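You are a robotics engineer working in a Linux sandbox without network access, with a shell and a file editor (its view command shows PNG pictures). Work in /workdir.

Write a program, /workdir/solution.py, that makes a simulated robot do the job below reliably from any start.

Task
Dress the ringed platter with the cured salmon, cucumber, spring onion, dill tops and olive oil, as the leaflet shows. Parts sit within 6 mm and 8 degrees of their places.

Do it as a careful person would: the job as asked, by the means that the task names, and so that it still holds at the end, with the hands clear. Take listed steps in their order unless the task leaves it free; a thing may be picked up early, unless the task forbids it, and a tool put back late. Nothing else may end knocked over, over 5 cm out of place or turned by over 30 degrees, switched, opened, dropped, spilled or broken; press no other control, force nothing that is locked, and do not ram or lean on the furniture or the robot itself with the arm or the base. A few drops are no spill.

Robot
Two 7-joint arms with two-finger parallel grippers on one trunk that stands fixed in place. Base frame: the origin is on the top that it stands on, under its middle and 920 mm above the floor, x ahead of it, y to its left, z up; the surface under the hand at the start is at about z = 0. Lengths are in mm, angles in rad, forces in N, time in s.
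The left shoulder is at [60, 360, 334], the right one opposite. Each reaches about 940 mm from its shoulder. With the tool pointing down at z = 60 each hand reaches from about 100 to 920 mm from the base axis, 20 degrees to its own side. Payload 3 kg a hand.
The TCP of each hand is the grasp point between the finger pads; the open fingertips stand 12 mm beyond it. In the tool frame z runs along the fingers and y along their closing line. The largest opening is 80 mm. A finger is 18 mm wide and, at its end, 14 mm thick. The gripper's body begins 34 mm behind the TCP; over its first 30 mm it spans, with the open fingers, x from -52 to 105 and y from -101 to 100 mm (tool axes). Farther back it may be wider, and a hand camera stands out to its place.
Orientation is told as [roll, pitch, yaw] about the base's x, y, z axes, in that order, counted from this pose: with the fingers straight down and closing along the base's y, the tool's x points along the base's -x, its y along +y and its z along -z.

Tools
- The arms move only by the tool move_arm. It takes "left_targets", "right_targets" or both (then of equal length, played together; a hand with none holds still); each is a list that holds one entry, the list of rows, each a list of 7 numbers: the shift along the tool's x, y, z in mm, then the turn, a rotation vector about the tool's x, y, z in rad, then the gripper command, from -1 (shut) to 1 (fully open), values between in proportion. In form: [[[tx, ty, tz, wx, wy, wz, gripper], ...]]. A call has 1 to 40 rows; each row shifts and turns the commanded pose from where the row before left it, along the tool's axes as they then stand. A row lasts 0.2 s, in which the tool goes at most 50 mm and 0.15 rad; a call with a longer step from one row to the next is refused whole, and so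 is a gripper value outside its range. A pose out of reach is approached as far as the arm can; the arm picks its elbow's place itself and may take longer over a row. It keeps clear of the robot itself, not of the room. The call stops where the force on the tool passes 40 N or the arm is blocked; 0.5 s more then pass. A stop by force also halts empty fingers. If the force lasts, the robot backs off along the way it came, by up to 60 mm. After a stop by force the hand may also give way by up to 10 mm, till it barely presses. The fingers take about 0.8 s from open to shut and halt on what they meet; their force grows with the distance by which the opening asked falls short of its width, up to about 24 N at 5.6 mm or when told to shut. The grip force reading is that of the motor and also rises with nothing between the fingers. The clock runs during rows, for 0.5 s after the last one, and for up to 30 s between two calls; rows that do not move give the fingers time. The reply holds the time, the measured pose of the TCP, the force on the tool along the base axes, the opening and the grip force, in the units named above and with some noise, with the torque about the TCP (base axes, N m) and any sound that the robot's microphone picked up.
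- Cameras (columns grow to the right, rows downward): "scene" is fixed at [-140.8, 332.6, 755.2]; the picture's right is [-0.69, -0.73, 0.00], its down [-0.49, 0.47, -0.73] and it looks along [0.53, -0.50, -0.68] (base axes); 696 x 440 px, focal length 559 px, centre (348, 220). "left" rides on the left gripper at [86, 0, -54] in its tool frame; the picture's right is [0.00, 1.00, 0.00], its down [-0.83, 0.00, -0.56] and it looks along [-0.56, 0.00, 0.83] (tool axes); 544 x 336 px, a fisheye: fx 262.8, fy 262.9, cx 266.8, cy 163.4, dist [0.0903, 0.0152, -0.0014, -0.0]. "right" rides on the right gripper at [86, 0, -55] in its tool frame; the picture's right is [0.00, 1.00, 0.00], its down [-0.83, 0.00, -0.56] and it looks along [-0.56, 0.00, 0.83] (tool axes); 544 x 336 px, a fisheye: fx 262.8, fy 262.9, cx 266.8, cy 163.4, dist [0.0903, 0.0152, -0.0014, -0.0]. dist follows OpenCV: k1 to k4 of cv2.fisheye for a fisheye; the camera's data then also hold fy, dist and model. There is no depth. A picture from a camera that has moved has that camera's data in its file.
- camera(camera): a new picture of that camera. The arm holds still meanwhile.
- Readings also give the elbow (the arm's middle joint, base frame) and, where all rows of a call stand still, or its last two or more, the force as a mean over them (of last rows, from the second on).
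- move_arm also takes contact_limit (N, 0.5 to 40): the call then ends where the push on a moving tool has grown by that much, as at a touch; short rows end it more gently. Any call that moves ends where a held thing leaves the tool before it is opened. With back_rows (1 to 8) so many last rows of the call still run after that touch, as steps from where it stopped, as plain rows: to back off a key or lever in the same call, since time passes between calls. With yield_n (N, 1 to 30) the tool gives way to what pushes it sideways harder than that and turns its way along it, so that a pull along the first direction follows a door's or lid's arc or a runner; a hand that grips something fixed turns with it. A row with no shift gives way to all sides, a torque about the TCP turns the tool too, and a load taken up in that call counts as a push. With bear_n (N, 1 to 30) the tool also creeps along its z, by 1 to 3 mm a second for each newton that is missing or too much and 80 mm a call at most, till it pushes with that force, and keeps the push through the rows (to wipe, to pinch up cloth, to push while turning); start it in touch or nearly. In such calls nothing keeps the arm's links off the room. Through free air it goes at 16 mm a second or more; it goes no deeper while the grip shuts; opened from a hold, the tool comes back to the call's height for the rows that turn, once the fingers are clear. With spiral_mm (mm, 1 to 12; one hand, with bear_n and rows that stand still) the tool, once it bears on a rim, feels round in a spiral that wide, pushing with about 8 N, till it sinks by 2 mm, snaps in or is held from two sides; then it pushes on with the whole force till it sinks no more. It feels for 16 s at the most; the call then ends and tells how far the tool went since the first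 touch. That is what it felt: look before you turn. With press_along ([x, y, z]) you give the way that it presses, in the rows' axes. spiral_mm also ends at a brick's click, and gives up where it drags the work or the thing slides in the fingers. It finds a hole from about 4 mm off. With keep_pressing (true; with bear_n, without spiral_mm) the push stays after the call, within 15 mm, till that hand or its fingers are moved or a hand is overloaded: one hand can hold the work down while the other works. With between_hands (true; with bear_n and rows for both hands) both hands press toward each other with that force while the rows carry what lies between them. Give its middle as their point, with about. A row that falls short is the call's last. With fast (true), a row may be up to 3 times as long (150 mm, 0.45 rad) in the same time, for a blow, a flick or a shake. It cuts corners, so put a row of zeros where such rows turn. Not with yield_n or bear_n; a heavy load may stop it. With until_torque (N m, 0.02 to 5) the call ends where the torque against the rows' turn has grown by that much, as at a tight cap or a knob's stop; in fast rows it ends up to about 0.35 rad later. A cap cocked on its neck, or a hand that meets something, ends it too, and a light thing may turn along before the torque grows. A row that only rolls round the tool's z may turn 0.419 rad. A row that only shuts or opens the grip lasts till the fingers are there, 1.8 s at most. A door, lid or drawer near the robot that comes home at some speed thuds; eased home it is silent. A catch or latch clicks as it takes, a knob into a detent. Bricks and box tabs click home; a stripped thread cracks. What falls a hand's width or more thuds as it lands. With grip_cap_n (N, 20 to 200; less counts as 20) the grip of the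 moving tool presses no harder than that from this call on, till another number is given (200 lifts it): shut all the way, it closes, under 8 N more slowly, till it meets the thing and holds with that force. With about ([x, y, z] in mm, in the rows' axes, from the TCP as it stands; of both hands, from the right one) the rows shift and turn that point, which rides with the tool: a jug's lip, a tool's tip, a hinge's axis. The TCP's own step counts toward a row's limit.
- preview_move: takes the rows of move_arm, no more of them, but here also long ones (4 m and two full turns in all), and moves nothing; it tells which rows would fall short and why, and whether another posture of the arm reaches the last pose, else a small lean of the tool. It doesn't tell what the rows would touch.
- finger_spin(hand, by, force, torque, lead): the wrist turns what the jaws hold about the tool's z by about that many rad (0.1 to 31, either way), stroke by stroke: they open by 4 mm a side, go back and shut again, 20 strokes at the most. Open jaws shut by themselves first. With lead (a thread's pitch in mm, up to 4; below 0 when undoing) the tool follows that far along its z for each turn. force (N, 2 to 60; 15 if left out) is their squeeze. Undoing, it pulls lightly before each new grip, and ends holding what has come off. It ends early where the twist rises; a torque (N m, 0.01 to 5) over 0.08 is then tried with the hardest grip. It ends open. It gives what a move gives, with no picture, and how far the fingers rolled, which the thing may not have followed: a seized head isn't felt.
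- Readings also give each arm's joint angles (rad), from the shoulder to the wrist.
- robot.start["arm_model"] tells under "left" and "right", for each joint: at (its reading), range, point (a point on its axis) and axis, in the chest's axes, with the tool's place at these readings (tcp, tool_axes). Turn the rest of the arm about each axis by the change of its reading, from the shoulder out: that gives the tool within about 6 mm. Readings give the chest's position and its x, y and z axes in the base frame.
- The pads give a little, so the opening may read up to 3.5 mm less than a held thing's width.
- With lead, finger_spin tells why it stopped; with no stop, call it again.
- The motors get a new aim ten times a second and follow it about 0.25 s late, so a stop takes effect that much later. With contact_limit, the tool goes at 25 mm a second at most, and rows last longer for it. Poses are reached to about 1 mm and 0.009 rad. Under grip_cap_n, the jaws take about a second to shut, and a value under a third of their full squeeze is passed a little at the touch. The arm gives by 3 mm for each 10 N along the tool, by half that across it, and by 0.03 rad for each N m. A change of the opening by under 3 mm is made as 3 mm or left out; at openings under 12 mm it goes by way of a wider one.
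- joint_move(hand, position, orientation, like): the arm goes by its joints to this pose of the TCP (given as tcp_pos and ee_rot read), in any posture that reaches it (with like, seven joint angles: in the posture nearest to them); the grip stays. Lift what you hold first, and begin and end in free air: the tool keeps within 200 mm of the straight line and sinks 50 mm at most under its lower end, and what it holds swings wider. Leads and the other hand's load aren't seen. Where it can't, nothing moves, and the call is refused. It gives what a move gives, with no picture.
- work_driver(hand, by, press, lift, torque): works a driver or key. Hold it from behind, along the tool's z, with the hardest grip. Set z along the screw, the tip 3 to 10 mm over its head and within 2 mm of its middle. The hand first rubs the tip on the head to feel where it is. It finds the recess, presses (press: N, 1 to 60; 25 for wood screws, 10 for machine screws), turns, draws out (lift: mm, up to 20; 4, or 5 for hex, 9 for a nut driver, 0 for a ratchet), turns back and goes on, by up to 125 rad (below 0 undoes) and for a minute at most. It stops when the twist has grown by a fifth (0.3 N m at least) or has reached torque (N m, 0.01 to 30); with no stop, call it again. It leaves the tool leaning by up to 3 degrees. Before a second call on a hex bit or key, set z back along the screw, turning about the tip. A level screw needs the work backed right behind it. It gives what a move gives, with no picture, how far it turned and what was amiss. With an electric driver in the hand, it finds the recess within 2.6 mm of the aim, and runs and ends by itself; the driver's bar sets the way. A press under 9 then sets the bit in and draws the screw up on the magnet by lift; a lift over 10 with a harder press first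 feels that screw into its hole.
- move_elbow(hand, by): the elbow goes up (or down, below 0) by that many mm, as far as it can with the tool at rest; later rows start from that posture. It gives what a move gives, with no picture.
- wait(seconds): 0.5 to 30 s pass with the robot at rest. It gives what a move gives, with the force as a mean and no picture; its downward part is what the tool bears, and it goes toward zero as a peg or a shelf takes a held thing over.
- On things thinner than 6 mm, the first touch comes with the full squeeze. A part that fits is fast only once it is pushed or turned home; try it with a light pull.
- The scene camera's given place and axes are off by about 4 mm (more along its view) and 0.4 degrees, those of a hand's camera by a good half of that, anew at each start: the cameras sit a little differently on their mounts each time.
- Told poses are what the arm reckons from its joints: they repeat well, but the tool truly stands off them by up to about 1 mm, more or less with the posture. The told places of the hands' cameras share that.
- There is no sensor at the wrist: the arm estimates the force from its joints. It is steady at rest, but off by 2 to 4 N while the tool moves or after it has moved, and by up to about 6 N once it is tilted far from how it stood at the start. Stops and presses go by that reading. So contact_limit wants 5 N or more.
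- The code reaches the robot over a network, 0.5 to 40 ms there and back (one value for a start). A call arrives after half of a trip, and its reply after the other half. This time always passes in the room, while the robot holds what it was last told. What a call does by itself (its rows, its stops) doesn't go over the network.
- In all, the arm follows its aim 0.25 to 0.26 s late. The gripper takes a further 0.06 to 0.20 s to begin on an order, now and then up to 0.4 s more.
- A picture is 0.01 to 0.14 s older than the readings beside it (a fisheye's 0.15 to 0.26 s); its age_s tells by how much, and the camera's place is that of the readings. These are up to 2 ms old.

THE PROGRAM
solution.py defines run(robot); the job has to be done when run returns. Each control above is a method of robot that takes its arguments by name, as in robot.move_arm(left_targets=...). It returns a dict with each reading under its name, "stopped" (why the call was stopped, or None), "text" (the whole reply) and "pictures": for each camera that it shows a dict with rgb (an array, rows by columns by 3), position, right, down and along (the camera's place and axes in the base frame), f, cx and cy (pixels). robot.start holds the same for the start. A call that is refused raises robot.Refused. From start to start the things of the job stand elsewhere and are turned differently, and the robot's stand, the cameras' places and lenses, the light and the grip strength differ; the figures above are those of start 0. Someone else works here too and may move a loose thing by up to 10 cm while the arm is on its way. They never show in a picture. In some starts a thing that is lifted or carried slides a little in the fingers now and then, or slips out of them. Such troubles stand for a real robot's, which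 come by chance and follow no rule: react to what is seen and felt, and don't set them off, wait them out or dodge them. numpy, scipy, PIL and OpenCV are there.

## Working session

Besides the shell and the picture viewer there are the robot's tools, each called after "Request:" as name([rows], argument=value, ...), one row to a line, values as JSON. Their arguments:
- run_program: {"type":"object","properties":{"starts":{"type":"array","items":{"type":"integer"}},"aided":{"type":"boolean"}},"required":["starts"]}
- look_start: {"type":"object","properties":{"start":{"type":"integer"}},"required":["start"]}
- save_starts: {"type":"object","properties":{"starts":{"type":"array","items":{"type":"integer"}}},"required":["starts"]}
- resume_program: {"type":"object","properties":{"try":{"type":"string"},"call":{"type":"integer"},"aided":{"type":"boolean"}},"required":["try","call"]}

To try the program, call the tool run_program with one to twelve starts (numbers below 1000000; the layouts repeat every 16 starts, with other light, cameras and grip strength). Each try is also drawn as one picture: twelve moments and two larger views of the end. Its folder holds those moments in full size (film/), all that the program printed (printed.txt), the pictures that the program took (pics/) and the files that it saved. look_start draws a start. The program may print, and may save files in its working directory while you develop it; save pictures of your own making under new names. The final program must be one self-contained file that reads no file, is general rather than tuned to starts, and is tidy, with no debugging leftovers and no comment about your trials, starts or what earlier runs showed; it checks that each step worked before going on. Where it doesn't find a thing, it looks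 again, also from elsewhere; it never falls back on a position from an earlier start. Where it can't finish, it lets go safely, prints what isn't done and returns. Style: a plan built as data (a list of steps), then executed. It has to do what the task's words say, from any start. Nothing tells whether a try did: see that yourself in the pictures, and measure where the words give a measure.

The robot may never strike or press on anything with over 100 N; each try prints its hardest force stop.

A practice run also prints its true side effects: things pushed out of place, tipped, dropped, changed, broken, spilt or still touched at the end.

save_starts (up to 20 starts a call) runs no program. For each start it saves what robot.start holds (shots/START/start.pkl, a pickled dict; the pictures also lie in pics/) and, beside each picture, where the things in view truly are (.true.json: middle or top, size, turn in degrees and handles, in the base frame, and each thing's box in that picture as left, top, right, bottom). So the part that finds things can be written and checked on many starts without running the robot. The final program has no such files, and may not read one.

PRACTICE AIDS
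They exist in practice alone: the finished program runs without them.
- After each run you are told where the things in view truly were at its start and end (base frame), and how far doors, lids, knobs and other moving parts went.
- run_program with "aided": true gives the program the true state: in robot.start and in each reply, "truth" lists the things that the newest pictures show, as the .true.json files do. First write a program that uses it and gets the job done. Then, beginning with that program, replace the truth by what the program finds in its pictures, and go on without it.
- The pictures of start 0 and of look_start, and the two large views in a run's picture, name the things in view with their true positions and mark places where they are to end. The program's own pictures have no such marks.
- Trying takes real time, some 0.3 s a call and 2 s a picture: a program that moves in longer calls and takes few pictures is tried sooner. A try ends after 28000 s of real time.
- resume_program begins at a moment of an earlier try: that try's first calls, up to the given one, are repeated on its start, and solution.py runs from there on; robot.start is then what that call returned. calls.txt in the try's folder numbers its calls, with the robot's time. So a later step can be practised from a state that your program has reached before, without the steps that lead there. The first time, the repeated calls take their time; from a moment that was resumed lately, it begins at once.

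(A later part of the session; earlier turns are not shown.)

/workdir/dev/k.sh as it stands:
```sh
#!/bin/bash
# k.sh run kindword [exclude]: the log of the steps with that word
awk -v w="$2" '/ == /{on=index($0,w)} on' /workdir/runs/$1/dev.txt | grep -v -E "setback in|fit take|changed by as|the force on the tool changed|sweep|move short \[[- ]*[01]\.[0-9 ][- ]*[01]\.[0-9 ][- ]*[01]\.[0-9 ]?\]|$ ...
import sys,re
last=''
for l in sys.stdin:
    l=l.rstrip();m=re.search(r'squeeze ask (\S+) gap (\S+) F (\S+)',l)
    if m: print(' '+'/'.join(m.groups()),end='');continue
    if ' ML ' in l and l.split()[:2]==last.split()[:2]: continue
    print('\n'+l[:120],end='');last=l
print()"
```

Request:
run_program(starts=[96,98,99,100,102,103,105,107,108,109,110,111], aided=true)

```text
start 96: the program ran to its end; ended at 1580 s after 1195 calls; force stops 0; side effects: none; picture: runs/037_start96/film.png
truly, at the start (base frame, mm): ringed platter middle [350.0, -220.0, 7.0], turned -90.0 degrees; cucumber cup middle [212.0, 59.0, 21.0], turned -90.0 degrees; salmon roll middle [254.0, -463.0, 23.0], turned -114.0 degrees; dill top middle [574.0, 72.0, 6.0], turned 127.0 degrees; cucumber ribbon curl middle [411.0, 10.0, 14.0], turned 14.0 degrees; spring onion brush middle [495.0, 38.0, 37.0], turned -90.0 degrees; cucumber cup middle [322.0, -66.0, 17.0], turned -176.0 degrees; salmon roll middle [186.0, -335.0, 14.0], turned 8.0 degrees; dill top middle [501.0, -139.0, 6.0], turned 79.0 degrees; cucumber ribbon curl middle [193.0, -112.0, 19.0], turned 158.0 degrees; spring onion brush middle [495.0, -26.0, 37.0], turned -90.0 degrees; cucumber cup middle [181.0, -247.0, 13.0], turned 95.0 degrees; salmon roll middle [469.0, -391.0, 15.0], turned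 18.0 degrees; dill top middle [493.0, -328.0, 6.0], turned 35.0 degrees; cucumber ribbon curl middle [345.0, -1.0, 14.0], turned 5.0 degrees; spring onion brush middle [495.0, -90.0, 37.0], turned -90.0 degrees
truly, at the end (base frame, mm): ringed platter middle [350.0, -220.0, 7.0], turned -90.0 degrees; cucumber cup middle [318.0, -279.0, 22.0], turned 42.0 degrees; salmon roll middle [317.0, -279.0, 33.0], turned 118.0 degrees; dill top middle [312.0, -277.0, 54.0], turned -159.0 degrees; cucumber ribbon curl middle [384.0, -279.0, 23.0], turned -12.0 degrees; spring onion brush middle [384.0, -279.0, 41.0], turned -122.0 degrees; cucumber cup middle [421.0, -219.0, 22.0], turned 176.0 degrees; salmon roll middle [316.0, -161.0, 33.0], turned -144.0 degrees; dill top middle [415.0, -221.0, 54.0], turned -150.0 degrees; cucumber ribbon curl middle [284.0, -220.0, 23.0], turned -111.0 degrees; spring onion brush middle [283.0, -220.0, 41.0], turned 49.0 degrees; cucumber cup middle [314.0, -161.0, 22.0], turned -134.0 degrees; salmon roll middle [420.0, -220.0, 33.0], turned 41.0 degrees; dill top middle [321.0, -160.0, 54.0], turned 29.0 degrees; cucumber ribbon curl middle [385.0, -160.0, 23.0], turned 37.0 degrees; spring onion brush middle [386.0, -160.0, 41.0], turned -90.0 degrees
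215 views 1892 s

start 98: the program ran to its end; ended at 1681 s after 1247 calls; force stops 0; side effects: none; picture: runs/037_start98/film.png
truly, at the start (base frame, mm): ringed platter middle [350.0, -70.0, 7.0], turned -90.0 degrees; cucumber cup middle [212.0, 209.0, 21.0], turned -90.0 degrees; salmon roll middle [175.0, -121.0, 15.0], turned 57.0 degrees; dill top middle [621.0, 189.0, 6.0], turned -107.0 degrees; cucumber ribbon curl middle [189.0, -42.0, 14.0], turned 118.0 degrees; spring onion brush middle [477.0, 207.0, 37.0], turned -88.0 degrees; cucumber cup middle [380.0, 193.0, 13.0], turned -138.0 degrees; salmon roll middle [413.0, -228.0, 14.0], turned -81.0 degrees; dill top middle [504.0, -18.0, 6.0], turned 155.0 degrees; cucumber ribbon curl middle [273.0, 145.0, 22.0], turned -20.0 degrees; spring onion brush middle [479.0, 143.0, 37.0], turned -88.0 degrees; cucumber cup middle [212.0, 81.0, 21.0], turned -40.0 degrees; salmon roll middle [495.0, -94.0, 15.0], turned 44.0 degrees; dill top middle [504.0, -151.0, 6.0], turned -12.0 degrees; cucumber ribbon curl middle [273.0, 81.0, 22.0], turned 50.0 degrees; spring onion brush middle [481.0, 79.0, 37.0], turned -88.0 degrees
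truly, at the end (base frame, mm): ringed platter middle [350.0, -70.0, 7.0], turned -90.0 degrees; cucumber cup middle [318.0, -11.0, 22.0], turned -86.0 degrees; salmon roll middle [317.0, -12.0, 33.0], turned 165.0 degrees; dill top middle [310.0, -127.0, 53.0], turned -170.0 degrees; cucumber ribbon curl middle [282.0, -70.0, 23.0], turned 82.0 degrees; spring onion brush middle [385.0, -129.0, 41.0], turned -99.0 degrees; cucumber cup middle [317.0, -128.0, 22.0], turned -148.0 degrees; salmon roll middle [316.0, -128.0, 33.0], turned 164.0 degrees; dill top middle [414.0, -71.0, 54.0], turned -140.0 degrees; cucumber ribbon curl middle [384.0, -129.0, 23.0], turned -36.0 degrees; spring onion brush middle [282.0, -70.0, 41.0], turned -91.0 degrees; cucumber cup middle [420.0, -69.0, 22.0], turned -80.0 degrees; salmon roll middle [419.0, -70.0, 33.0], turned 54.0 degrees; dill top middle [312.0, -14.0, 54.0], turned -141.0 degrees; cucumber ribbon curl middle [384.0, -11.0, 23.0], turned 57.0 degrees; spring onion brush middle [384.0, -11.0, 41.0], turned -97.0 degrees
240 views 2014 s

start 99: the program ran to its end; ended at 1381 s after 993 calls; force stops 0; side effects: bites roll2 broken; picture: runs/037_start99/film.png
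truly, at the start (base frame, mm): ringed platter middle [346.0, -125.0, 7.0], turned -90.0 degrees; cucumber cup middle [424.0, 61.0, 13.0], turned 153.0 degrees; salmon roll middle [481.0, -317.0, 15.0], turned -171.0 degrees; dill top middle [588.0, 167.0, 6.0], turned -166.0 degrees; cucumber ribbon curl middle [432.0, 153.0, 14.0], turned -95.0 degrees; spring onion brush middle [495.0, 138.0, 37.0], turned -90.0 degrees; cucumber cup middle [212.0, 95.0, 21.0], turned -65.0 degrees; salmon roll middle [235.0, -407.0, 23.0], turned 20.0 degrees; dill top middle [359.0, 98.0, 6.0], turned -152.0 degrees; cucumber ribbon curl middle [313.0, 158.0, 19.0], turned -178.0 degrees; spring onion brush middle [495.0, 74.0, 37.0], turned -90.0 degrees; cucumber cup middle [212.0, 31.0, 21.0], turned -40.0 degrees; salmon roll middle [316.0, -367.0, 23.0], turned -130.0 degrees; dill top middle [356.0, 30.0, 6.0], turned -147.0 degrees; cucumber ribbon curl middle [175.0, -90.0, 14.0], turned -85.0 degrees; spring onion brush middle [495.0, 10.0, 37.0], turned -90.0 degrees
truly, at the end (base frame, mm): ringed platter middle [346.0, -125.0, 7.0], turned -90.0 degrees; cucumber cup middle [416.0, -124.0, 22.0], turned 177.0 degrees; salmon roll middle [416.0, -124.0, 33.0], turned -159.0 degrees; dill top middle [309.0, -183.0, 54.0], turned -160.0 degrees; cucumber ribbon curl middle [381.0, -183.0, 23.0], turned -101.0 degrees; spring onion brush middle [380.0, -183.0, 41.0], turned -105.0 degrees; cucumber cup middle [315.0, -183.0, 22.0], turned -116.0 degrees; salmon roll middle [314.0, -184.0, 33.0], turned 159.0 degrees; dill top middle [308.0, -69.0, 54.0], turned -111.0 degrees; cucumber ribbon curl middle [279.0, -124.0, 23.0], turned 43.0 degrees; spring onion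 brush middle [279.0, -125.0, 41.0], turned -120.0 degrees; cucumber cup middle [313.0, -65.0, 22.0], turned -27.0 degrees; salmon roll middle [313.0, -65.0, 33.0], turned -74.0 degrees; dill top middle [412.0, -121.0, 54.0], turned 180.0 degrees; cucumber ribbon curl middle [380.0, -65.0, 23.0], turned -136.0 degrees; spring onion brush middle [379.0, -65.0, 41.0], turned -89.0 degrees
199 views 1788 s

start 100: the program ran to its end; ended at 1813 s after 1376 calls; force stops 0; side effects: none; picture: runs/037_start100/film.png
truly, at the start (base frame, mm): ringed platter middle [350.0, -120.0, 7.0], turned -90.0 degrees; cucumber cup middle [212.0, 159.0, 21.0], turned -90.0 degrees; salmon roll middle [172.0, -257.0, 15.0], turned -176.0 degrees; dill top middle [630.0, 136.0, 6.0], turned -85.0 degrees; cucumber ribbon curl middle [379.0, 67.0, 14.0], turned -179.0 degrees; spring onion brush middle [495.0, 138.0, 37.0], turned -90.0 degrees; cucumber cup middle [212.0, 95.0, 21.0], turned -65.0 degrees; salmon roll middle [184.0, -403.0, 15.0], turned 93.0 degrees; dill top middle [518.0, -60.0, 6.0], turned 107.0 degrees; cucumber ribbon curl middle [189.0, -140.0, 14.0], turned -68.0 degrees; spring onion brush middle [495.0, 74.0, 37.0], turned -90.0 degrees; cucumber cup middle [183.0, 3.0, 21.0], turned -160.0 degrees; salmon roll middle [271.0, -439.0, 15.0], turned 116.0 degrees; dill top middle [442.0, 192.0, 6.0], turned -34.0 degrees; cucumber ribbon curl middle [311.0, 50.0, 20.0], turned -58.0 degrees; spring onion brush middle [495.0, 10.0, 37.0], turned -90.0 degrees
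truly, at the end (base frame, mm): ringed platter middle [350.0, -120.0, 7.0], turned -90.0 degrees; cucumber cup middle [317.0, -178.0, 22.0], turned -140.0 degrees; salmon roll middle [421.0, -121.0, 33.0], turned -42.0 degrees; dill top middle [311.0, -178.0, 54.0], turned -160.0 degrees; cucumber ribbon curl middle [384.0, -62.0, 23.0], turned -179.0 degrees; spring onion brush middle [385.0, -179.0, 41.0], turned -110.0 degrees; cucumber cup middle [317.0, -58.0, 22.0], turned -63.0 degrees; salmon roll middle [317.0, -60.0, 33.0], turned -177.0 degrees; dill top middle [416.0, -124.0, 53.0], turned -119.0 degrees; cucumber ribbon curl middle [282.0, -118.0, 23.0], turned 153.0 degrees; spring onion brush middle [282.0, -118.0, 41.0], turned -102.0 degrees; cucumber cup middle [420.0, -120.0, 22.0], turned 108.0 degrees; salmon roll middle [316.0, -179.0, 33.0], turned -145.0 degrees; dill top middle [313.0, -61.0, 54.0], turned -141.0 degrees; cucumber ribbon curl middle [385.0, -179.0, 23.0], turned 130.0 degrees; spring onion brush middle [384.0, -61.0, 41.0], turned -79.0 degrees
the olive oil dish on the middle ring: the fingers met something on their way to the olive oil dish
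the dill top on ring 5: the fingers found nothing to hold
the dill top on ring 5: the fingers found nothing to hold
229 views 2161 s

start 102: the program ran to its end; ended at 1662 s after 1250 calls; force stops 0; side effects: none; picture: runs/037_start102/film.png
truly, at the start (base frame, mm): ringed platter middle [350.0, -320.0, 7.0], turned -90.0 degrees; cucumber cup middle [193.0, -296.0, 13.0], turned -80.0 degrees; salmon roll middle [304.0, -565.0, 23.0], turned 128.0 degrees; dill top middle [425.0, -144.0, 6.0], turned -48.0 degrees; cucumber ribbon curl middle [357.0, -138.0, 14.0], turned -79.0 degrees; spring onion brush middle [509.0, -48.0, 37.0], turned -89.0 degrees; cucumber cup middle [173.0, -83.0, 19.0], turned 103.0 degrees; salmon roll middle [186.0, -406.0, 15.0], turned -117.0 degrees; dill top middle [433.0, -51.0, 6.0], turned 95.0 degrees; cucumber ribbon curl middle [342.0, -58.0, 14.0], turned 106.0 degrees; spring onion brush middle [510.0, -112.0, 37.0], turned -89.0 degrees; cucumber cup middle [174.0, -162.0, 20.0], turned -74.0 degrees; salmon roll middle [495.0, -596.0, 15.0], turned -75.0 degrees; dill top middle [527.0, -269.0, 6.0], turned 154.0 degrees; cucumber ribbon curl middle [273.0, -169.0, 22.0], turned 50.0 degrees; spring onion brush middle [511.0, -176.0, 37.0], turned -89.0 degrees
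truly, at the end (base frame, mm): ringed platter middle [350.0, -320.0, 7.0], turned -90.0 degrees; cucumber cup middle [317.0, -379.0, 22.0], turned -116.0 degrees; salmon roll middle [318.0, -262.0, 33.0], turned 37.0 degrees; dill top middle [314.0, -264.0, 54.0], turned -140.0 degrees; cucumber ribbon curl middle [384.0, -260.0, 23.0], turned -116.0 degrees; spring onion brush middle [383.0, -379.0, 41.0], turned -102.0 degrees; cucumber cup middle [319.0, -260.0, 22.0], turned 106.0 degrees; salmon roll middle [418.0, -319.0, 33.0], turned -49.0 degrees; dill top middle [315.0, -375.0, 54.0], turned 160.0 degrees; cucumber ribbon curl middle [383.0, -379.0, 23.0], turned 82.0 degrees; spring onion brush middle [282.0, -321.0, 41.0], turned -121.0 degrees; cucumber cup middle [417.0, -319.0, 22.0], turned -65.0 degrees; salmon roll middle [318.0, -379.0, 33.0], turned 179.0 degrees; dill top middle [412.0, -318.0, 54.0], turned -150.0 degrees; cucumber ribbon curl middle [282.0, -321.0, 23.0], turned 65.0 degrees; spring onion brush middle [385.0, -260.0, 41.0], turned -88.0 degrees
the cucumber cup on ring 1: the fingers met something on their way to the cucumber cup
the cucumber cup on ring 5: the right arm refused a move: it found no way there; nothing moved
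the cucumber cup on ring 5: the right arm refused a move: it found no way there; nothing moved
228 views 1884 s

start 103: the program ran to its end; ended at 1429 s after 1073 calls; force stops 0; side effects: none; picture: runs/037_start103/film.png
truly, at the start (base frame, mm): ringed platter middle [350.0, -120.0, 7.0], turned -90.0 degrees; cucumber cup middle [212.0, 159.0, 21.0], turned -90.0 degrees; salmon roll middle [425.0, -298.0, 14.0], turned 92.0 degrees; dill top middle [506.0, 168.0, 41.0], turned -94.0 degrees; cucumber ribbon curl middle [341.0, 154.0, 14.0], turned -17.0 degrees; spring onion brush middle [506.0, 139.0, 37.0], turned -93.0 degrees; cucumber cup middle [212.0, 95.0, 21.0], turned -65.0 degrees; salmon roll middle [498.0, -376.0, 15.0], turned 55.0 degrees; dill top middle [434.0, 158.0, 6.0], turned 5.0 degrees; cucumber ribbon curl middle [418.0, 63.0, 14.0], turned -52.0 degrees; spring onion brush middle [503.0, 76.0, 37.0], turned -93.0 degrees; cucumber cup middle [187.0, -82.0, 13.0], turned -96.0 degrees; salmon roll middle [502.0, -220.0, 15.0], turned -72.0 degrees; dill top middle [598.0, 103.0, 6.0], turned -131.0 degrees; cucumber ribbon curl middle [175.0, -183.0, 14.0], turned 128.0 degrees; spring onion brush middle [499.0, 12.0, 37.0], turned -93.0 degrees
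truly, at the end (base frame, mm): ringed platter middle [350.0, -120.0, 7.0], turned -90.0 degrees; cucumber cup middle [318.0, -178.0, 22.0], turned -137.0 degrees; salmon roll middle [316.0, -63.0, 33.0], turned -159.0 degrees; dill top middle [317.0, -61.0, 54.0], turned -147.0 degrees; cucumber ribbon curl middle [383.0, -180.0, 23.0], turned -107.0 degrees; spring onion brush middle [382.0, -180.0, 41.0], turned 31.0 degrees; cucumber cup middle [318.0, -62.0, 22.0], turned -78.0 degrees; salmon roll middle [317.0, -177.0, 33.0], turned 90.0 degrees; dill top middle [415.0, -117.0, 54.0], turned 180.0 degrees; cucumber ribbon curl middle [384.0, -62.0, 23.0], turned 3.0 degrees; spring onion brush middle [282.0, -121.0, 41.0], turned -72.0 degrees; cucumber cup middle [419.0, -120.0, 22.0], turned -99.0 degrees; salmon roll middle [420.0, -120.0, 33.0], turned -48.0 degrees; dill top middle [314.0, -173.0, 54.0], turned 160.0 degrees; cucumber ribbon curl middle [282.0, -121.0, 23.0], turned -46.0 degrees; spring onion brush middle [384.0, -62.0, 41.0], turned -71.0 degrees
207 views 1641 s

start 105: the program ran to its end; ended at 1522 s after 1102 calls; force stops 0; side effects: none; picture: runs/037_start105/film.png
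truly, at the start (base frame, mm): ringed platter middle [350.0, -220.0, 7.0], turned -90.0 degrees; cucumber cup middle [212.0, 59.0, 21.0], turned -90.0 degrees; salmon roll middle [510.0, -367.0, 15.0], turned -37.0 degrees; dill top middle [598.0, 102.0, 6.0], turned 103.0 degrees; cucumber ribbon curl middle [389.0, -32.0, 14.0], turned 86.0 degrees; spring onion brush middle [495.0, 38.0, 37.0], turned -90.0 degrees; cucumber cup middle [176.0, -227.0, 13.0], turned -109.0 degrees; salmon roll middle [191.0, -299.0, 15.0], turned -73.0 degrees; dill top middle [466.0, 70.0, 22.0], turned 31.0 degrees; cucumber ribbon curl middle [313.0, -13.0, 19.0], turned 60.0 degrees; spring onion brush middle [495.0, -26.0, 37.0], turned -90.0 degrees; cucumber cup middle [212.0, -69.0, 21.0], turned -40.0 degrees; salmon roll middle [277.0, -538.0, 14.0], turned -179.0 degrees; dill top middle [596.0, 14.0, 6.0], turned -180.0 degrees; cucumber ribbon curl middle [516.0, -184.0, 14.0], turned 109.0 degrees; spring onion brush middle [495.0, -90.0, 37.0], turned -90.0 degrees
truly, at the end (base frame, mm): ringed platter middle [350.0, -220.0, 7.0], turned -90.0 degrees; cucumber cup middle [317.0, -279.0, 22.0], turned 39.0 degrees; salmon roll middle [421.0, -220.0, 33.0], turned -10.0 degrees; dill top middle [313.0, -279.0, 54.0], turned -161.0 degrees; cucumber ribbon curl middle [384.0, -161.0, 23.0], turned 56.0 degrees; spring onion brush middle [383.0, -279.0, 41.0], turned -123.0 degrees; cucumber cup middle [420.0, -219.0, 22.0], turned 75.0 degrees; salmon roll middle [319.0, -163.0, 33.0], turned -33.0 degrees; dill top middle [316.0, -161.0, 54.0], turned 157.0 degrees; cucumber ribbon curl middle [283.0, -220.0, 23.0], turned 61.0 degrees; spring onion brush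 middle [283.0, -221.0, 41.0], turned 68.0 degrees; cucumber cup middle [318.0, -163.0, 22.0], turned -26.0 degrees; salmon roll middle [318.0, -280.0, 33.0], turned -130.0 degrees; dill top middle [415.0, -222.0, 54.0], turned -130.0 degrees; cucumber ribbon curl middle [384.0, -279.0, 23.0], turned 137.0 degrees; spring onion brush middle [385.0, -161.0, 41.0], turned -81.0 degrees
the dill top on ring 3: it has shifted in the fingers
211 views 1867 s

start 107: the program ran to its end; ended at 1498 s after 1114 calls; force stops 0; side effects: none; picture: runs/037_start107/film.png
truly, at the start (base frame, mm): ringed platter middle [350.0, -220.0, 7.0], turned -90.0 degrees; cucumber cup middle [196.0, 31.0, 21.0], turned -169.0 degrees; salmon roll middle [350.0, -542.0, 14.0], turned 3.0 degrees; dill top middle [573.0, 15.0, 6.0], turned 115.0 degrees; cucumber ribbon curl middle [353.0, 33.0, 14.0], turned -81.0 degrees; spring onion brush middle [495.0, 38.0, 37.0], turned -90.0 degrees; cucumber cup middle [276.0, 9.0, 21.0], turned 78.0 degrees; salmon roll middle [171.0, -457.0, 15.0], turned 14.0 degrees; dill top middle [440.0, -62.0, 6.0], turned 118.0 degrees; cucumber ribbon curl middle [200.0, -157.0, 14.0], turned 91.0 degrees; spring onion brush middle [495.0, -26.0, 37.0], turned -90.0 degrees; cucumber cup middle [362.0, -41.0, 13.0], turned 128.0 degrees; salmon roll middle [462.0, -452.0, 15.0], turned -171.0 degrees; dill top middle [423.0, 42.0, 6.0], turned 20.0 degrees; cucumber ribbon curl middle [273.0, -69.0, 22.0], turned 50.0 degrees; spring onion brush middle [495.0, -90.0, 37.0], turned -90.0 degrees
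truly, at the end (base frame, mm): ringed platter middle [350.0, -220.0, 7.0], turned -90.0 degrees; cucumber cup middle [319.0, -279.0, 22.0], turned -34.0 degrees; salmon roll middle [317.0, -279.0, 33.0], turned 142.0 degrees; dill top middle [312.0, -275.0, 53.0], turned 170.0 degrees; cucumber ribbon curl middle [386.0, -279.0, 23.0], turned -159.0 degrees; spring onion brush middle [385.0, -278.0, 41.0], turned -137.0 degrees; cucumber cup middle [319.0, -161.0, 22.0], turned 10.0 degrees; salmon roll middle [319.0, -162.0, 33.0], turned 132.0 degrees; dill top middle [417.0, -225.0, 54.0], turned -120.0 degrees; cucumber ribbon curl middle [281.0, -221.0, 23.0], turned 119.0 degrees; spring onion brush middle [281.0, -222.0, 41.0], turned 82.0 degrees; cucumber cup middle [420.0, -220.0, 22.0], turned 113.0 degrees; salmon roll middle [421.0, -222.0, 33.0], turned -142.0 degrees; dill top middle [314.0, -163.0, 54.0], turned -150.0 degrees; cucumber ribbon curl middle [385.0, -161.0, 23.0], turned 60.0 degrees; spring onion brush middle [385.0, -163.0, 41.0], turned -91.0 degrees
218 views 1727 s

start 108: the program ran to its end; ended at 1478 s after 1119 calls; force stops 0; side effects: none; picture: runs/037_start108/film.png
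truly, at the start (base frame, mm): ringed platter middle [350.0, -120.0, 7.0], turned -90.0 degrees; cucumber cup middle [200.0, 109.0, 21.0], turned -49.0 degrees; salmon roll middle [507.0, -298.0, 15.0], turned 121.0 degrees; dill top middle [516.0, 168.0, 6.0], turned 99.0 degrees; cucumber ribbon curl middle [380.0, 63.0, 14.0], turned -10.0 degrees; spring onion brush middle [462.0, 175.0, 37.0], turned -93.0 degrees; cucumber cup middle [173.0, -143.0, 13.0], turned -145.0 degrees; salmon roll middle [171.0, -268.0, 15.0], turned -4.0 degrees; dill top middle [516.0, -126.0, 6.0], turned 144.0 degrees; cucumber ribbon curl middle [299.0, 79.0, 22.0], turned 3.0 degrees; spring onion brush middle [458.0, 111.0, 37.0], turned -93.0 degrees; cucumber cup middle [287.0, 150.0, 21.0], turned 56.0 degrees; salmon roll middle [412.0, -271.0, 23.0], turned 45.0 degrees; dill top middle [384.0, 148.0, 6.0], turned -38.0 degrees; cucumber ribbon curl middle [189.0, -61.0, 14.0], turned 24.0 degrees; spring onion brush middle [455.0, 47.0, 37.0], turned -93.0 degrees
truly, at the end (base frame, mm): ringed platter middle [350.0, -120.0, 7.0], turned -90.0 degrees; cucumber cup middle [318.0, -62.0, 22.0], turned -69.0 degrees; salmon roll middle [317.0, -63.0, 33.0], turned 150.0 degrees; dill top middle [313.0, -178.0, 54.0], turned -161.0 degrees; cucumber ribbon curl middle [385.0, -61.0, 23.0], turned 25.0 degrees; spring onion brush middle [383.0, -180.0, 41.0], turned -135.0 degrees; cucumber cup middle [420.0, -119.0, 22.0], turned -17.0 degrees; salmon roll middle [318.0, -180.0, 33.0], turned 72.0 degrees; dill top middle [414.0, -123.0, 54.0], turned -120.0 degrees; cucumber ribbon curl middle [383.0, -179.0, 23.0], turned -10.0 degrees; spring onion brush middle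 [282.0, -120.0, 41.0], turned -105.0 degrees; cucumber cup middle [318.0, -179.0, 22.0], turned 6.0 degrees; salmon roll middle [419.0, -121.0, 33.0], turned 77.0 degrees; dill top middle [317.0, -64.0, 54.0], turned -139.0 degrees; cucumber ribbon curl middle [282.0, -120.0, 23.0], turned -7.0 degrees; spring onion brush middle [385.0, -61.0, 41.0], turned -101.0 degrees
the salmon roll on ring 3: the fingers met something on their way to the salmon roll
205 views 1704 s

start 109: the program ran to its end; ended at 1497 s after 1123 calls; force stops 0; side effects: none; picture: runs/037_start109/film.png
truly, at the start (base frame, mm): ringed platter middle [350.0, -120.0, 7.0], turned -90.0 degrees; cucumber cup middle [212.0, 159.0, 21.0], turned -90.0 degrees; salmon roll middle [183.0, -313.0, 23.0], turned -119.0 degrees; dill top middle [596.0, 86.0, 6.0], turned 79.0 degrees; cucumber ribbon curl middle [420.0, 134.0, 14.0], turned 51.0 degrees; spring onion brush middle [495.0, 138.0, 37.0], turned -90.0 degrees; cucumber cup middle [212.0, 95.0, 21.0], turned -65.0 degrees; salmon roll middle [426.0, -305.0, 15.0], turned 102.0 degrees; dill top middle [339.0, 148.0, 6.0], turned 43.0 degrees; cucumber ribbon curl middle [394.0, 53.0, 14.0], turned -173.0 degrees; spring onion brush middle [495.0, 74.0, 37.0], turned -90.0 degrees; cucumber cup middle [189.0, -72.0, 13.0], turned -80.0 degrees; salmon roll middle [512.0, -102.0, 15.0], turned 33.0 degrees; dill top middle [612.0, 193.0, 6.0], turned 138.0 degrees; cucumber ribbon curl middle [320.0, 43.0, 18.0], turned -99.0 degrees; spring onion brush middle [495.0, 10.0, 37.0], turned -90.0 degrees
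truly, at the end (base frame, mm): ringed platter middle [350.0, -120.0, 7.0], turned -90.0 degrees; cucumber cup middle [319.0, -179.0, 22.0], turned -138.0 degrees; salmon roll middle [319.0, -179.0, 33.0], turned 159.0 degrees; dill top middle [414.0, -119.0, 54.0], turned -139.0 degrees; cucumber ribbon curl middle [384.0, -178.0, 23.0], turned 39.0 degrees; spring onion brush middle [385.0, -178.0, 41.0], turned -106.0 degrees; cucumber cup middle [318.0, -61.0, 22.0], turned -84.0 degrees; salmon roll middle [317.0, -63.0, 33.0], turned 146.0 degrees; dill top middle [312.0, -64.0, 54.0], turned -140.0 degrees; cucumber ribbon curl middle [384.0, -61.0, 23.0], turned -135.0 degrees; spring onion brush middle [281.0, -119.0, 41.0], turned -94.0 degrees; cucumber cup middle [420.0, -119.0, 22.0], turned -136.0 degrees; salmon roll middle [420.0, -120.0, 33.0], turned 42.0 degrees; dill top middle [317.0, -174.0, 54.0], turned 150.0 degrees; cucumber ribbon curl middle [281.0, -119.0, 23.0], turned 90.0 degrees; spring onion brush middle [384.0, -61.0, 41.0], turned -84.0 degrees
201 views 1799 s

start 110: the program ran to its end; ended at 1856 s after 1367 calls; force stops 0; side effects: none; picture: runs/037_start110/film.png
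truly, at the start (base frame, mm): ringed platter middle [350.0, -170.0, 7.0], turned -90.0 degrees; cucumber cup middle [212.0, 109.0, 21.0], turned -90.0 degrees; salmon roll middle [171.0, -335.0, 15.0], turned 32.0 degrees; dill top middle [537.0, 42.0, 6.0], turned -31.0 degrees; cucumber ribbon curl middle [273.0, 109.0, 22.0], turned -90.0 degrees; spring onion brush middle [495.0, 88.0, 37.0], turned -90.0 degrees; cucumber cup middle [176.0, -6.0, 21.0], turned 72.0 degrees; salmon roll middle [180.0, -445.0, 15.0], turned 158.0 degrees; dill top middle [680.0, 84.0, 6.0], turned -67.0 degrees; cucumber ribbon curl middle [321.0, 10.0, 18.0], turned -15.0 degrees; spring onion brush middle [495.0, 24.0, 37.0], turned -90.0 degrees; cucumber cup middle [411.0, 39.0, 13.0], turned -31.0 degrees; salmon roll middle [360.0, -433.0, 23.0], turned -172.0 degrees; dill top middle [454.0, 135.0, 6.0], turned 173.0 degrees; cucumber ribbon curl middle [178.0, -157.0, 14.0], turned -107.0 degrees; spring onion brush middle [495.0, -40.0, 37.0], turned -90.0 degrees
truly, at the end (base frame, mm): ringed platter middle [350.0, -170.0, 7.0], turned -90.0 degrees; cucumber cup middle [316.0, -229.0, 22.0], turned 8.0 degrees; salmon roll middle [317.0, -229.0, 33.0], turned -140.0 degrees; dill top middle [314.0, -114.0, 54.0], turned -140.0 degrees; cucumber ribbon curl middle [384.0, -229.0, 23.0], turned -148.0 degrees; spring onion brush middle [384.0, -229.0, 41.0], turned -115.0 degrees; cucumber cup middle [318.0, -111.0, 22.0], turned -170.0 degrees; salmon roll middle [318.0, -112.0, 33.0], turned -177.0 degrees; dill top middle [311.0, -228.0, 54.0], turned -159.0 degrees; cucumber ribbon curl middle [384.0, -112.0, 23.0], turned -13.0 degrees; spring onion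 brush middle [283.0, -172.0, 41.0], turned 81.0 degrees; cucumber cup middle [420.0, -169.0, 22.0], turned -25.0 degrees; salmon roll middle [420.0, -170.0, 33.0], turned -146.0 degrees; dill top middle [416.0, -173.0, 54.0], turned -120.0 degrees; cucumber ribbon curl middle [283.0, -172.0, 23.0], turned -82.0 degrees; spring onion brush middle [383.0, -112.0, 41.0], turned -94.0 degrees
the olive oil dish on the middle ring: the fingers found nothing to hold
the salmon roll on ring 1: it has slipped out of the fingers
the salmon roll on ring 3: the fingers met something on their way to the salmon roll
254 views 2126 s

start 111: the program ran to its end; ended at 2088 s after 1501 calls; force stops 0; side effects: none; picture: runs/037_start111/film.png
truly, at the start (base frame, mm): ringed platter middle [350.0, -120.0, 7.0], turned -90.0 degrees; salmon roll middle [489.0, -283.0, 15.0], turned -1.0 degrees; dill top middle [593.0, 116.0, 6.0], turned 75.0 degrees; cucumber ribbon curl middle [280.0, 130.0, 22.0], turned -177.0 degrees; spring onion brush middle [498.0, 138.0, 37.0], turned -89.0 degrees; cucumber cup middle [386.0, 153.0, 13.0], turned 90.0 degrees; salmon roll middle [260.0, -343.0, 23.0], turned -169.0 degrees; dill top middle [397.0, 70.0, 6.0], turned 69.0 degrees; cucumber ribbon curl middle [180.0, -173.0, 14.0], turned 61.0 degrees; spring onion brush middle [499.0, 74.0, 37.0], turned -89.0 degrees; salmon roll middle [444.0, -300.0, 15.0], turned 175.0 degrees; dill top middle [525.0, -221.0, 6.0], turned -118.0 degrees; cucumber ribbon curl middle [312.0, 47.0, 20.0], turned -11.0 degrees; spring onion brush middle [501.0, 10.0, 37.0], turned -89.0 degrees; olive oil dish middle [486.0, -364.0, 14.0], turned -29.0 degrees; garnish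 block middle [499.0, 90.0, 12.0], turned -89.0 degrees
truly, at the end (base frame, mm): ringed platter middle [350.0, -120.0, 7.0], turned -90.0 degrees; cucumber cup middle [318.0, -178.0, 22.0], turned -128.0 degrees; salmon roll middle [419.0, -120.0, 33.0], turned 15.0 degrees; dill top middle [593.0, 116.0, 6.0], turned 75.0 degrees; cucumber ribbon curl middle [384.0, -179.0, 23.0], turned 128.0 degrees; spring onion brush middle [385.0, -178.0, 41.0], turned -87.0 degrees; cucumber cup middle [420.0, -120.0, 22.0], turned 79.0 degrees; salmon roll middle [318.0, -178.0, 33.0], turned -91.0 degrees; dill top middle [312.0, -63.0, 53.0], turned -129.0 degrees; cucumber ribbon curl middle [282.0, -122.0, 23.0], turned 169.0 degrees; spring onion brush middle [281.0, -123.0, 41.0], turned -95.0 degrees; cucumber cup middle [319.0, -60.0, 22.0], turned -45.0 degrees; salmon roll middle [318.0, -62.0, 33.0], turned -148.0 degrees; dill top middle [416.0, -114.0, 53.0], turned 160.0 degrees; cucumber ribbon curl middle [384.0, -61.0, 23.0], turned 55.0 degrees; spring onion brush middle [384.0, -61.0, 41.0], turned -82.0 degrees
the cucumber curl on ring 4: the right arm stopped (right hand): the held thing left the tool; the commanded pose is now the measured one
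the salmon roll on ring 3: it has slipped out of the fingers
the salmon roll on ring 5: it has slipped out of the fingers
355 views 2395 s
```

```bash
cd /workdir/dev; python3 s.py 037 1
```

```text
037_start100 o-86:28/5 S-42:30/4LH o75:25/10LHL S-36:30/3LHH o-95:32/2LHHLHHHLHLHHH o-80:32/5H S-42:30/2LHLHHLHHLHHLHH S-42:30/4HHLH
  v182 30/4 T1[-2. -1.1] s[-3.2 0.7]|T3[0.7 -0.4] s[-3.2 0.7]|T4[0.7 -0.4] s[-3.2 0.7] r sp-146 -> T8[2.6 0.8] z53
  v198 30/3 T2[0.5 -2.4] z56 s[-1.5 -2.1]|T1[3.8 -1.] z55 s[-0.3 -1.3]|T1[3.6 -2.] s[-0.3 -1.3] r sp-150 -> T2[3.8 -1.]
  v224 30/4 T1[1. -0.9] z55 s[-3.1 -0.6]|T2[3.8 0.6] s[-1.1 -0.3]|T2[4.9 -0.2] s[-0.2 -0.1] l sp-148 -> T3[4. -0.4]
037_start102 o89:26/3 S-42:30/3 o78:28/5HH S-42:30/3 S-54:30/3
  v195 30/3 T1[1.5 -4.1] z57 s[-1.5 -1.1]|T3[5.5 -2.2] z55 s[-0.5 -1.1]|T3[4.5 -1.1] s[-0.5 -1.1] r sp-147 -> T3[5.5 -2.1]
  v211 30/3 T1[-1.5 0.] z56 s[-4.5 0.5]|T1[1.8 1.5] z55 s[-2.3 1.2]|T1[1.8 1.5] s[-2.3 1.2] r sp-150 -> T2[1.9 2.5]
  v223 30/3 T1[-0.8 -2.6] s[-2.2 -2.7]|T1[3.4 -2.2] s[-1.6 -1.9]|T2[3.4 -2.2] s[-1.6 -1.9] r sp-148 -> T3[3.4 -2.2]
037_start103 o67:26/6 S-42:30/4 S6:25/5L S-54:30/4
  v178 30/4 T0[0.9 -3.1] s[-2.4 -1.5]|T3[4.3 -1.1] s[-1.5 -1.1]|T2[4. -2.5] s[-1.5 -1.] l sp-149 -> T3[4.3 -1.1]
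  v190 25/5 T3[-0.5 -1.2] z58 s[-2.6 1.2]|T2[2.8 0.4] z55 s[1. 1.4]|T2[3.6 -0.1] s[1. 1.4] r sp5 -> T9[-0.8 0.2]
  v202 30/4 T1[2.5 -3.3] z55 s[-1.7 -3.6]|T2[6. -2.3] s[1. -2.]|T2[6. -2.2] s[1. -2.] r sp-148 -> T4[6. -2.2]
037_start105 S-48:30/3 o-102:25/3 S-42:26/3sh S-48:30/3
  v176 30/3 T1[-2.4 -0.5] z55 s[-3.9 1.2]|T3[2.1 0.] s[-3. 0.8]|T2[2.1 0.] s[-3. 0.8] r sp-148 -> T5[3.4 0.6]
  v194 26/3 T1[-3.2 -0.9] z55 s[-3.8 2.2]|T2[-0.1 -0.4] s[-2.8 2.]|T1[-0.1 -0.4] z53 s[-2.8 2.1] r sp168 -> T3[-0.1 -0.4]
  v206 30/3 T2[-2.6 -2.6] z56 s[-3.2 0.3]|T1[1.1 -1.] s[-2.2 0.5]|T1[1.1 -1.] s[-2.2 0.5] l sp-150 -> T3[2.9 0.4]
037_start107 o-75:26/3 S-54:30/3 o76:32/3 S-36:30/6 S-30:30/4
  v183 30/3 T2[-1.1 2.] z55 s[-3.4 2.1]|T1[1.6 2.7] s[-2. 2.5]|T2[1.6 2.7] s[-2. 2.5] l sp-149 -> T3[2.9 3.1]
  v199 30/6 T1[-2. 0.] z56 s[-4. 0.]|T2[1. 0.] s[-3. 1.1]|T2[1. 0.] s[-3. 0.1] r sp-151 -> T5[2. 1.]
  v213 30/4 T4[3.2 -2.2] z55 s[-1.8 -2.5]|T7[5.4 -1.7] z53 s[-0.3 -1.2]|T9[6.1 -1.1] z53 s T1[-0.3 -1.2] l sp-150 -> T8[6.1 -1.1] z53
037_start108 o-74:26/4 S-42:30/8 S-42:29/8LHLHL S-42:30/4
  v176 30/8 T1[2.2 0.9] z56 s[-1.8 2.]|T2[5.5 2.4] s[0.5 1.9]|T2[4.9 1.6] s[0.5 1.9] r sp-147 -> T3[5.8 1.1]
  v188 29/8 T2[-0.2 1.8] z55 s[-3.1 2.4]|T1[3.1 3.3] s[-1. 3.]|T2[4.1 3.] s[-0. 2.8] r sp-146 -> T8[0.4 4.8]
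  v200 30/4 T1[-0.3 -1.1] z56 s[-2.7 0.5]|T2[2.4 0.4] s[-1.8 1.7]|T3[2.4 0.4] s[-1.8 1.7] l sp-150 -> T7[3.4 0.6]
037_start109 o114:25/5LHLHHLHLHLHH S-42:30/3LHHLHLHLHHHLHLHH S-36:30/4LHH S-48:30/6LHLH
  v172 30/3 T0[-0.3 -1.9] s[-4.1 -0.2]|T1[3. -0.5] s[-1.9 0.4]|T2[3.8 -1.6] s[-1.9 0.4] r sp-143 -> T2[3.8 -1.6]
  v184 30/4 T0[0. -0.] z57 s[-2.9 0.5]|T2[4.1 0.2] z55 s[-0.6 2.1]|T2[3.3 1.4] s[-0.6 2.1] r sp-149 -> T3[4.5 2.2]
  v196 30/6 T1[-1.3 -3.9] z55 s[-3. -2.9]|T2[2.4 -3.6] s[-1.6 -2.5]|T2[2.3 -3.6] s[-1.6 -2.5] l sp-148 -> T4[3.7 -3.2]
037_start110 S-54:29/9L o90:3/1 S-42:29/9L o-92:31/9L S-42:30/3
  v194 29/9 T1[-0.9 -0.7] z55 s[-3.5 0.8]|T3[3.2 0.4] s[-2.1 1.1]|T3[3.6 -1.] s[-2.1 1.1] r sp-146 -> T6[2.8 1.8]
  v213 29/9 T0[-2.4 0.2] z56 s[-3.4 0.4]|T2[2. 2.5] s[-2.2 1.2]|T3[2.1 2.5] s[-2.2 1.2] r sp-148 -> T4[2.1 2.5]
  v249 30/3 T0[-0.2 -1.] z56 s[-2.4 -0.4]|T2[2.7 -0.5] s[-1.4 -0.2]|T1[2.7 -0.6] s[-1.4 -0.2] l sp-148 -> T4[4.7 -0.2]
037_start111 S-48:30/3 S-48:30/7L
  v252 30/3 T2[0.3 -3.3] s[-2.7 -2.1]|T2[3.7 -2.3] s[-0.6 -1.2]|T3[3.8 -2.3] s[-0.6 -1.2] l sp-147 -> T6[5.9 -2.8] z53
  v264 30/7 T2[-1.4 0.1] z56 s[-4.6 0.2]|T3[2.1 0.9] s[-2. 1.3]|T4[3. 0.5] s[-2. 1.3] r sp-148 -> T8[4. 0.2] z53
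037_start96 o-76:26/11L S-42:30/4LHH o-76:31/5 S-36:30/3LHH S-42:30/3LHLH
  v182 30/4 T2[-0.1 -1.9] z56 s[-4.1 0.1]|T1[2.9 0.1] s[-2.1 0.1]|T2[2.9 0.1] s[-2.1 0.1] r sp-148 -> T4[2.9 1.1]
  v198 30/3 T2[2.1 -2.] z55 s[-0.9 -0.]|T1[5.1 -1.] s[0.1 -0.]|T2[5.1 -1.] s[0.1 -0.] r sp-150 -> T4[5.1 1.]
  v210 30/3 T0[-0.8 -1.9] z56 s[-3.9 -1.4]|T1[3. -0.2] s[-1.1 0.1]|T1[3. -0.2] s[-1.1 0.1] l sp-145 -> T4[4.1 -1.]
037_start98 o82:26/4 S-42:30/4 o83:32/4 S-42:30/4 o75:26/4 S-36:30/4H
  v203 30/4 T1[-0.6 -1.8] z56 s[-3.4 -0.3]|T2[2.7 -0.3] s[-1.2 0.3]|T2[2.9 0.6] s[-1.2 0.3] r sp-149 -> T4[3.9 0.5]
  v219 30/4 T1[-0.1 1.1] z56 s[-3.2 0.6]|T3[3.2 2.5] s[-1.1 1.2]|T4[4. 1.3] s[-1.1 1.2] r sp-150 -> T5[4.2 2.3]
  v235 30/4 T3[1.3 -1.4] z56 s[-2.8 -1.8]|T4[4.1 -0.4] s[-0.3 0.1]|T5[4.1 -0.4] z53 s[-0. -0.8] l sp-151 -> T9[6. 0.3] z53
037_start99 S-54:30/3 S-42:30/4 S-42:30/4
  v170 30/3 T1[-0.1 -3.2] z55 s[-2. -1.9]|T1[3.8 -2.] s[-1.1 -1.4]|T1[3.8 -2.1] s[-1.2 -1.4] l sp-148 -> T2[3.8 -2.1]
  v182 30/4 T2[0.6 -2.8] z56 s[-2.5 -0.3]|T3[4.1 -1.8] s[-1. -0.2]|T3[4.1 -1.8] s[-1.1 -0.1] r sp-151 -> T6[5.4 -0.3]
  v194 30/4 T0[-0.2 -2.7] z56 s[-3.6 -1.2]|T2[3.3 0.] s[-1.8 0.1]|T1[3.3 0.] s[-1.8 0.1] r sp-149 -> T2[3.3 0.]
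```

```bash
cd /workdir/dev; ./k.sh 037_start99 salmon " ML | MS "; ./k.sh 037_start111 salmon " ML | MS "; ./k.sh 037_start111 "dill" " ML | MS |lowered|release" | head -40
```

```text
v94 == the salmon roll on ring 1
v97 inspect roll [481.5 -317.9 15. ] t0 | err [0.5 -0.9 -0. ] T0
v97 plan right Seat cost 2.5 lean 0 axis 0 h 31 off 0 w 27.5 26.7/25.5/1.5 24.8/25.2/2.7
v100 ML [0.2 -0.2 0.5] 0 deg a0.70 roll [415.7 -124.1 89.5] t0 | err [0.7 -0.1 0.5] T0
v102 ML [-0.3 0.2 0.7] 0 deg a0.69 roll [414.9 -125. 59.3] t0 | err [-0.1 -0. 1.3] T0
v104 MS [0.7 -1.1 -0. ] 0 deg a0.66 roll [417.6 -124.9 33.4] t0 | err [0.6 -0.9 0.4] T0
v104 == the salmon roll on ring 3
v107 inspect roll [316.6 -367. 23. ] t0 | err [0.6 0. -0. ] T0
v107 plan right Seat cost 4.1 lean 36 axis 36 h 34 off 0 w 27.5
v108 STOP move_arm row 1 (right hand): the held thing left the tool; the commanded 26.7/26.3/0.5 25.6/25.7/0.9 25.0/25.0/0.8 24.3/24.4/1.6
v108 STOP move_arm row 2 (right hand): the held thing left the tool; the commanded
v110 ML [1.8 -1.9 0.5] 0 deg a0.56 roll [314.2 -68.4 88.3] t0 | err [2.2 -1.4 0.3] T0
v112 ML [0.3 -0.4 -0.4] 0 deg a0.58 roll [312.3 -66.6 57.3] t1 | err [2.3 -1.6 -0.7] T0
v114 MS [-3.9 2.8 -0. ] 0 deg a0.64 roll [312.3 -63.4 34.5] t0 | err [-2.7 1.6 1.5] T0
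v114 == the salmon roll on ring 5
v117 inspect roll [234.1 -406.5 23. ] t0 | err [-0.9 0.5 0. ] T0
v117 plan right Seat cost 3.9 lean -12 axis -12 h 34 off 4 w 27.5
v118 STOP move_arm row 1 (right hand): the held thing left the tool; the commanded 26.7/26.0/2.5
v120 ML [-0.2 -0.4 1.2] 0 deg a0.70 roll [312.4 -184.5 90.1] t0 | err [-0.6 -0.5 1.1] T0
v122 ML [-0.8 0.4 1.2] 0 deg a0.61 roll [312.6 -182.1 58.7] t0 | err [-0.4 -0.1 1.7] T0
v124 MS [-0.7 -1.6 -0. ] 0 deg a0.59 roll [315. -184.8 33.6] t0 | err [-1. -1.8 0.6] T0

v100 == the salmon roll on ring 1
v103 inspect roll [488.1 -282.5 15. ] t0 | err [-0.9 0.5 -0. ] T0
v103 plan right Seat cost 2.7 lean 0 axis -0 h 31 off 0 w 27.5
v104 STOP move_arm row 1 (right hand): the held thing left the tool; the commanded 26.7/22.6/12.0
v106 ML [-0.3 2.7 -0.5] 0 deg a0.82 roll [417.2 -117.9 89. ] t0 | err [-0.8 1.1 -0. ] T0
v108 ML [-0.7 -0.2 0.4] 0 deg a0.73 roll [416.7 -120.6 58.7] t0 | err [-1.3 0.4 0.7] T1
v110 MS [-0.4 -1.4 -0. ] 0 deg a0.68 roll [420.1 -121.3 33.3] t0 | err [-0.9 -0.3 0.3] T0
v110 == the salmon roll on ring 3
v113 inspect roll [443.6 -301. 15. ] t0 | err [-0.4 -1. -0. ] T0
v113 plan right Seat cost 2.6 lean 0 axis 0 h 31 off 0 w 27.5 26.7/25.4/17.7
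v114 P ring 3: it has slipped out of the fingers
v118 search [442.9 -300.1 79. ] 16 roll [443.4 -300.8 15. ] t0
v118 == the salmon roll on ring 3
v121 inspect roll [443.4 -301. 15. ] t0 | err [-0.6 -1. -0. ] T0
v121 plan right Seat cost 2.6 lean 0 axis 0 h 31 off 0 w 27.5 26.7/25.7/18.8
v122 STOP move_arm row 1 (right hand): the held thing left the tool; the commanded
v124 ML [0.8 0.6 -1. ] 0 deg a0.68 roll [315.7 -60.4 88. ] t0 | err [-0.3 -0.4 1. ] T0
v126 ML [-0. 1. -0.9] 0 deg a0.66 roll [315.7 -60.4 56.3] t0 | err [-0.3 -0.4 0.3] T0
v128 MS [-0.2 0. -0. ] 0 deg a0.67 roll [319. -61.4 33.9] t0 | err [-1. -1.4 0.9] T0
v128 == the salmon roll on ring 5
v131 inspect roll [260.2 -343.3 23. ] t0 | err [0.2 -0.3 0. ] T0
v131 plan right Seat cost 3.7 lean -6 axis -6 h 31 off 0 w 27.5 26.7/26.9/7.0
v132 STOP move_arm row 1 (right hand): the held thing left the tool; the commanded
v132 P ring 5: it has slipped out of the fingers
v132 == the salmon roll on ring 5
v134 ML [-1.6 -0.7 -4.8] 0 deg a0.77 roll [313.5 -180.1 84.3] t0 | err [-0.5 -0.1 1.3] T1
v136 ML [-0.5 -0.9 -1.6] 0 deg a0.63 roll [314. -179.8 56.5] t0 | err [-1. -1.8 -0.5] T2
v136 P ring 5: it has slipped out of the fingers
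v136 == the salmon roll on ring 5
v138 ML [-0.3 -0.6 -0.9] 0 deg a0.83 roll [314.2 -179.4 88.1] t0 | err [-0.8 -0.4 0.1] T1
v140 ML [-0.6 -1.1 -1.8] 0 deg a0.62 roll [313.6 -180.2 56.3] t0 | err [-1.4 -1.2 -0.7] T1
v140 P ring 5: it has slipped out of the fingers
v144 search [315.4 -179. 88.3] 15 roll [319. -61.4 33.9] t0
v144 == the salmon roll on ring 5
v154 P ring 5: no salmon roll is to be seen
v154 == the salmon roll on ring 5
v164 P ring 5: no salmon roll is to be seen
v164 == the salmon roll on ring 5
v174 P ring 5: no salmon roll is to be seen
v174 == the salmon roll on ring 5
v184 P ring 5: no salmon roll is to be seen
v184 == the salmon roll on ring 5
v194 P ring 5: no salmon roll is to be seen
v194 == the salmon roll on ring 5
v204 P ring 5: no salmon roll is to be seen

v240 == the dill top on ring 1
v243 inspect top [525.3 -223. 9.2] t78 | err [0.3 -2. 3.2] T78
v243 plan left Seat cost 3.0 lean 30 axis -48 h 61 off 4 w 32.8 31.5/32.0/0.0 31.0/31.2/0.0 30.2/30.8/1.0 30.0/30.8/2.1 29.8/30.8/2.3 29.6/30.8/1.8 29.4/39.4/0.0 29.2/30.4/3.3
v246 ML [-2.2 2.2 -0.9] 3 deg a0.85 top [421.7 -121.2 110.1] t3 | err [2.7 -3.2 0.1] T1
v248 ML [1.7 -2.2 1.7] 4 deg a0.83 top [418.8 -120.1 92.9] t4 | err [0.8 -3.1 1.9] T2
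v250 ML [-0.3 0.2 0.6] 1 deg a0.87 top [420.4 -120.5 92.4] t1 | err [0.4 -3.5 1.4] T3
v252 ML [0.1 0.7 0. ] 1 deg a0.77 top [420.2 -119.6 77.9] t1 | err [0.2 -2.6 1.9] T2
v252 before d T3
v254 after d T6
v254 == the dill top on ring 3
v257 inspect top [397.3 71.4 8.8] t78 | err [0.3 1.4 2.8] T78
v257 plan right Seat cost 5.7 lean 30 axis -48 h 61 off 4 w 32.8 31.5/32.0/0.1 31.0/31.2/0.6 30.5/30.8/1.5 30.1/30.4/1.5 29.7/30.4/2.4 29.5/30.4/2.8 29.3/30.4/1.8 29.1/29.6/7.0
v258 STOP move_arm row 3 (right hand): the held thing left the tool; the commanded
v260 ML [-0.4 -0.9 -0.9] 3 deg a0.90 top [319.1 -61.5 109.1] t3 | err [3.1 -0.5 0.1] T3
v262 ML [0.4 0.1 0.3] 1 deg a0.81 top [319.6 -61.2 92. ] t1 | err [2.6 -0.2 -0. ] T0
v264 ML [-0.1 0.1 0. ] 0 deg a0.66 top [318.9 -60.9 78.1] t0 | err [2.9 0.1 0.1] T1
v264 before d T4
v266 after d T8
v269 GONE cup [314.9 -178.8 22.3] t0 look_over_platter
```

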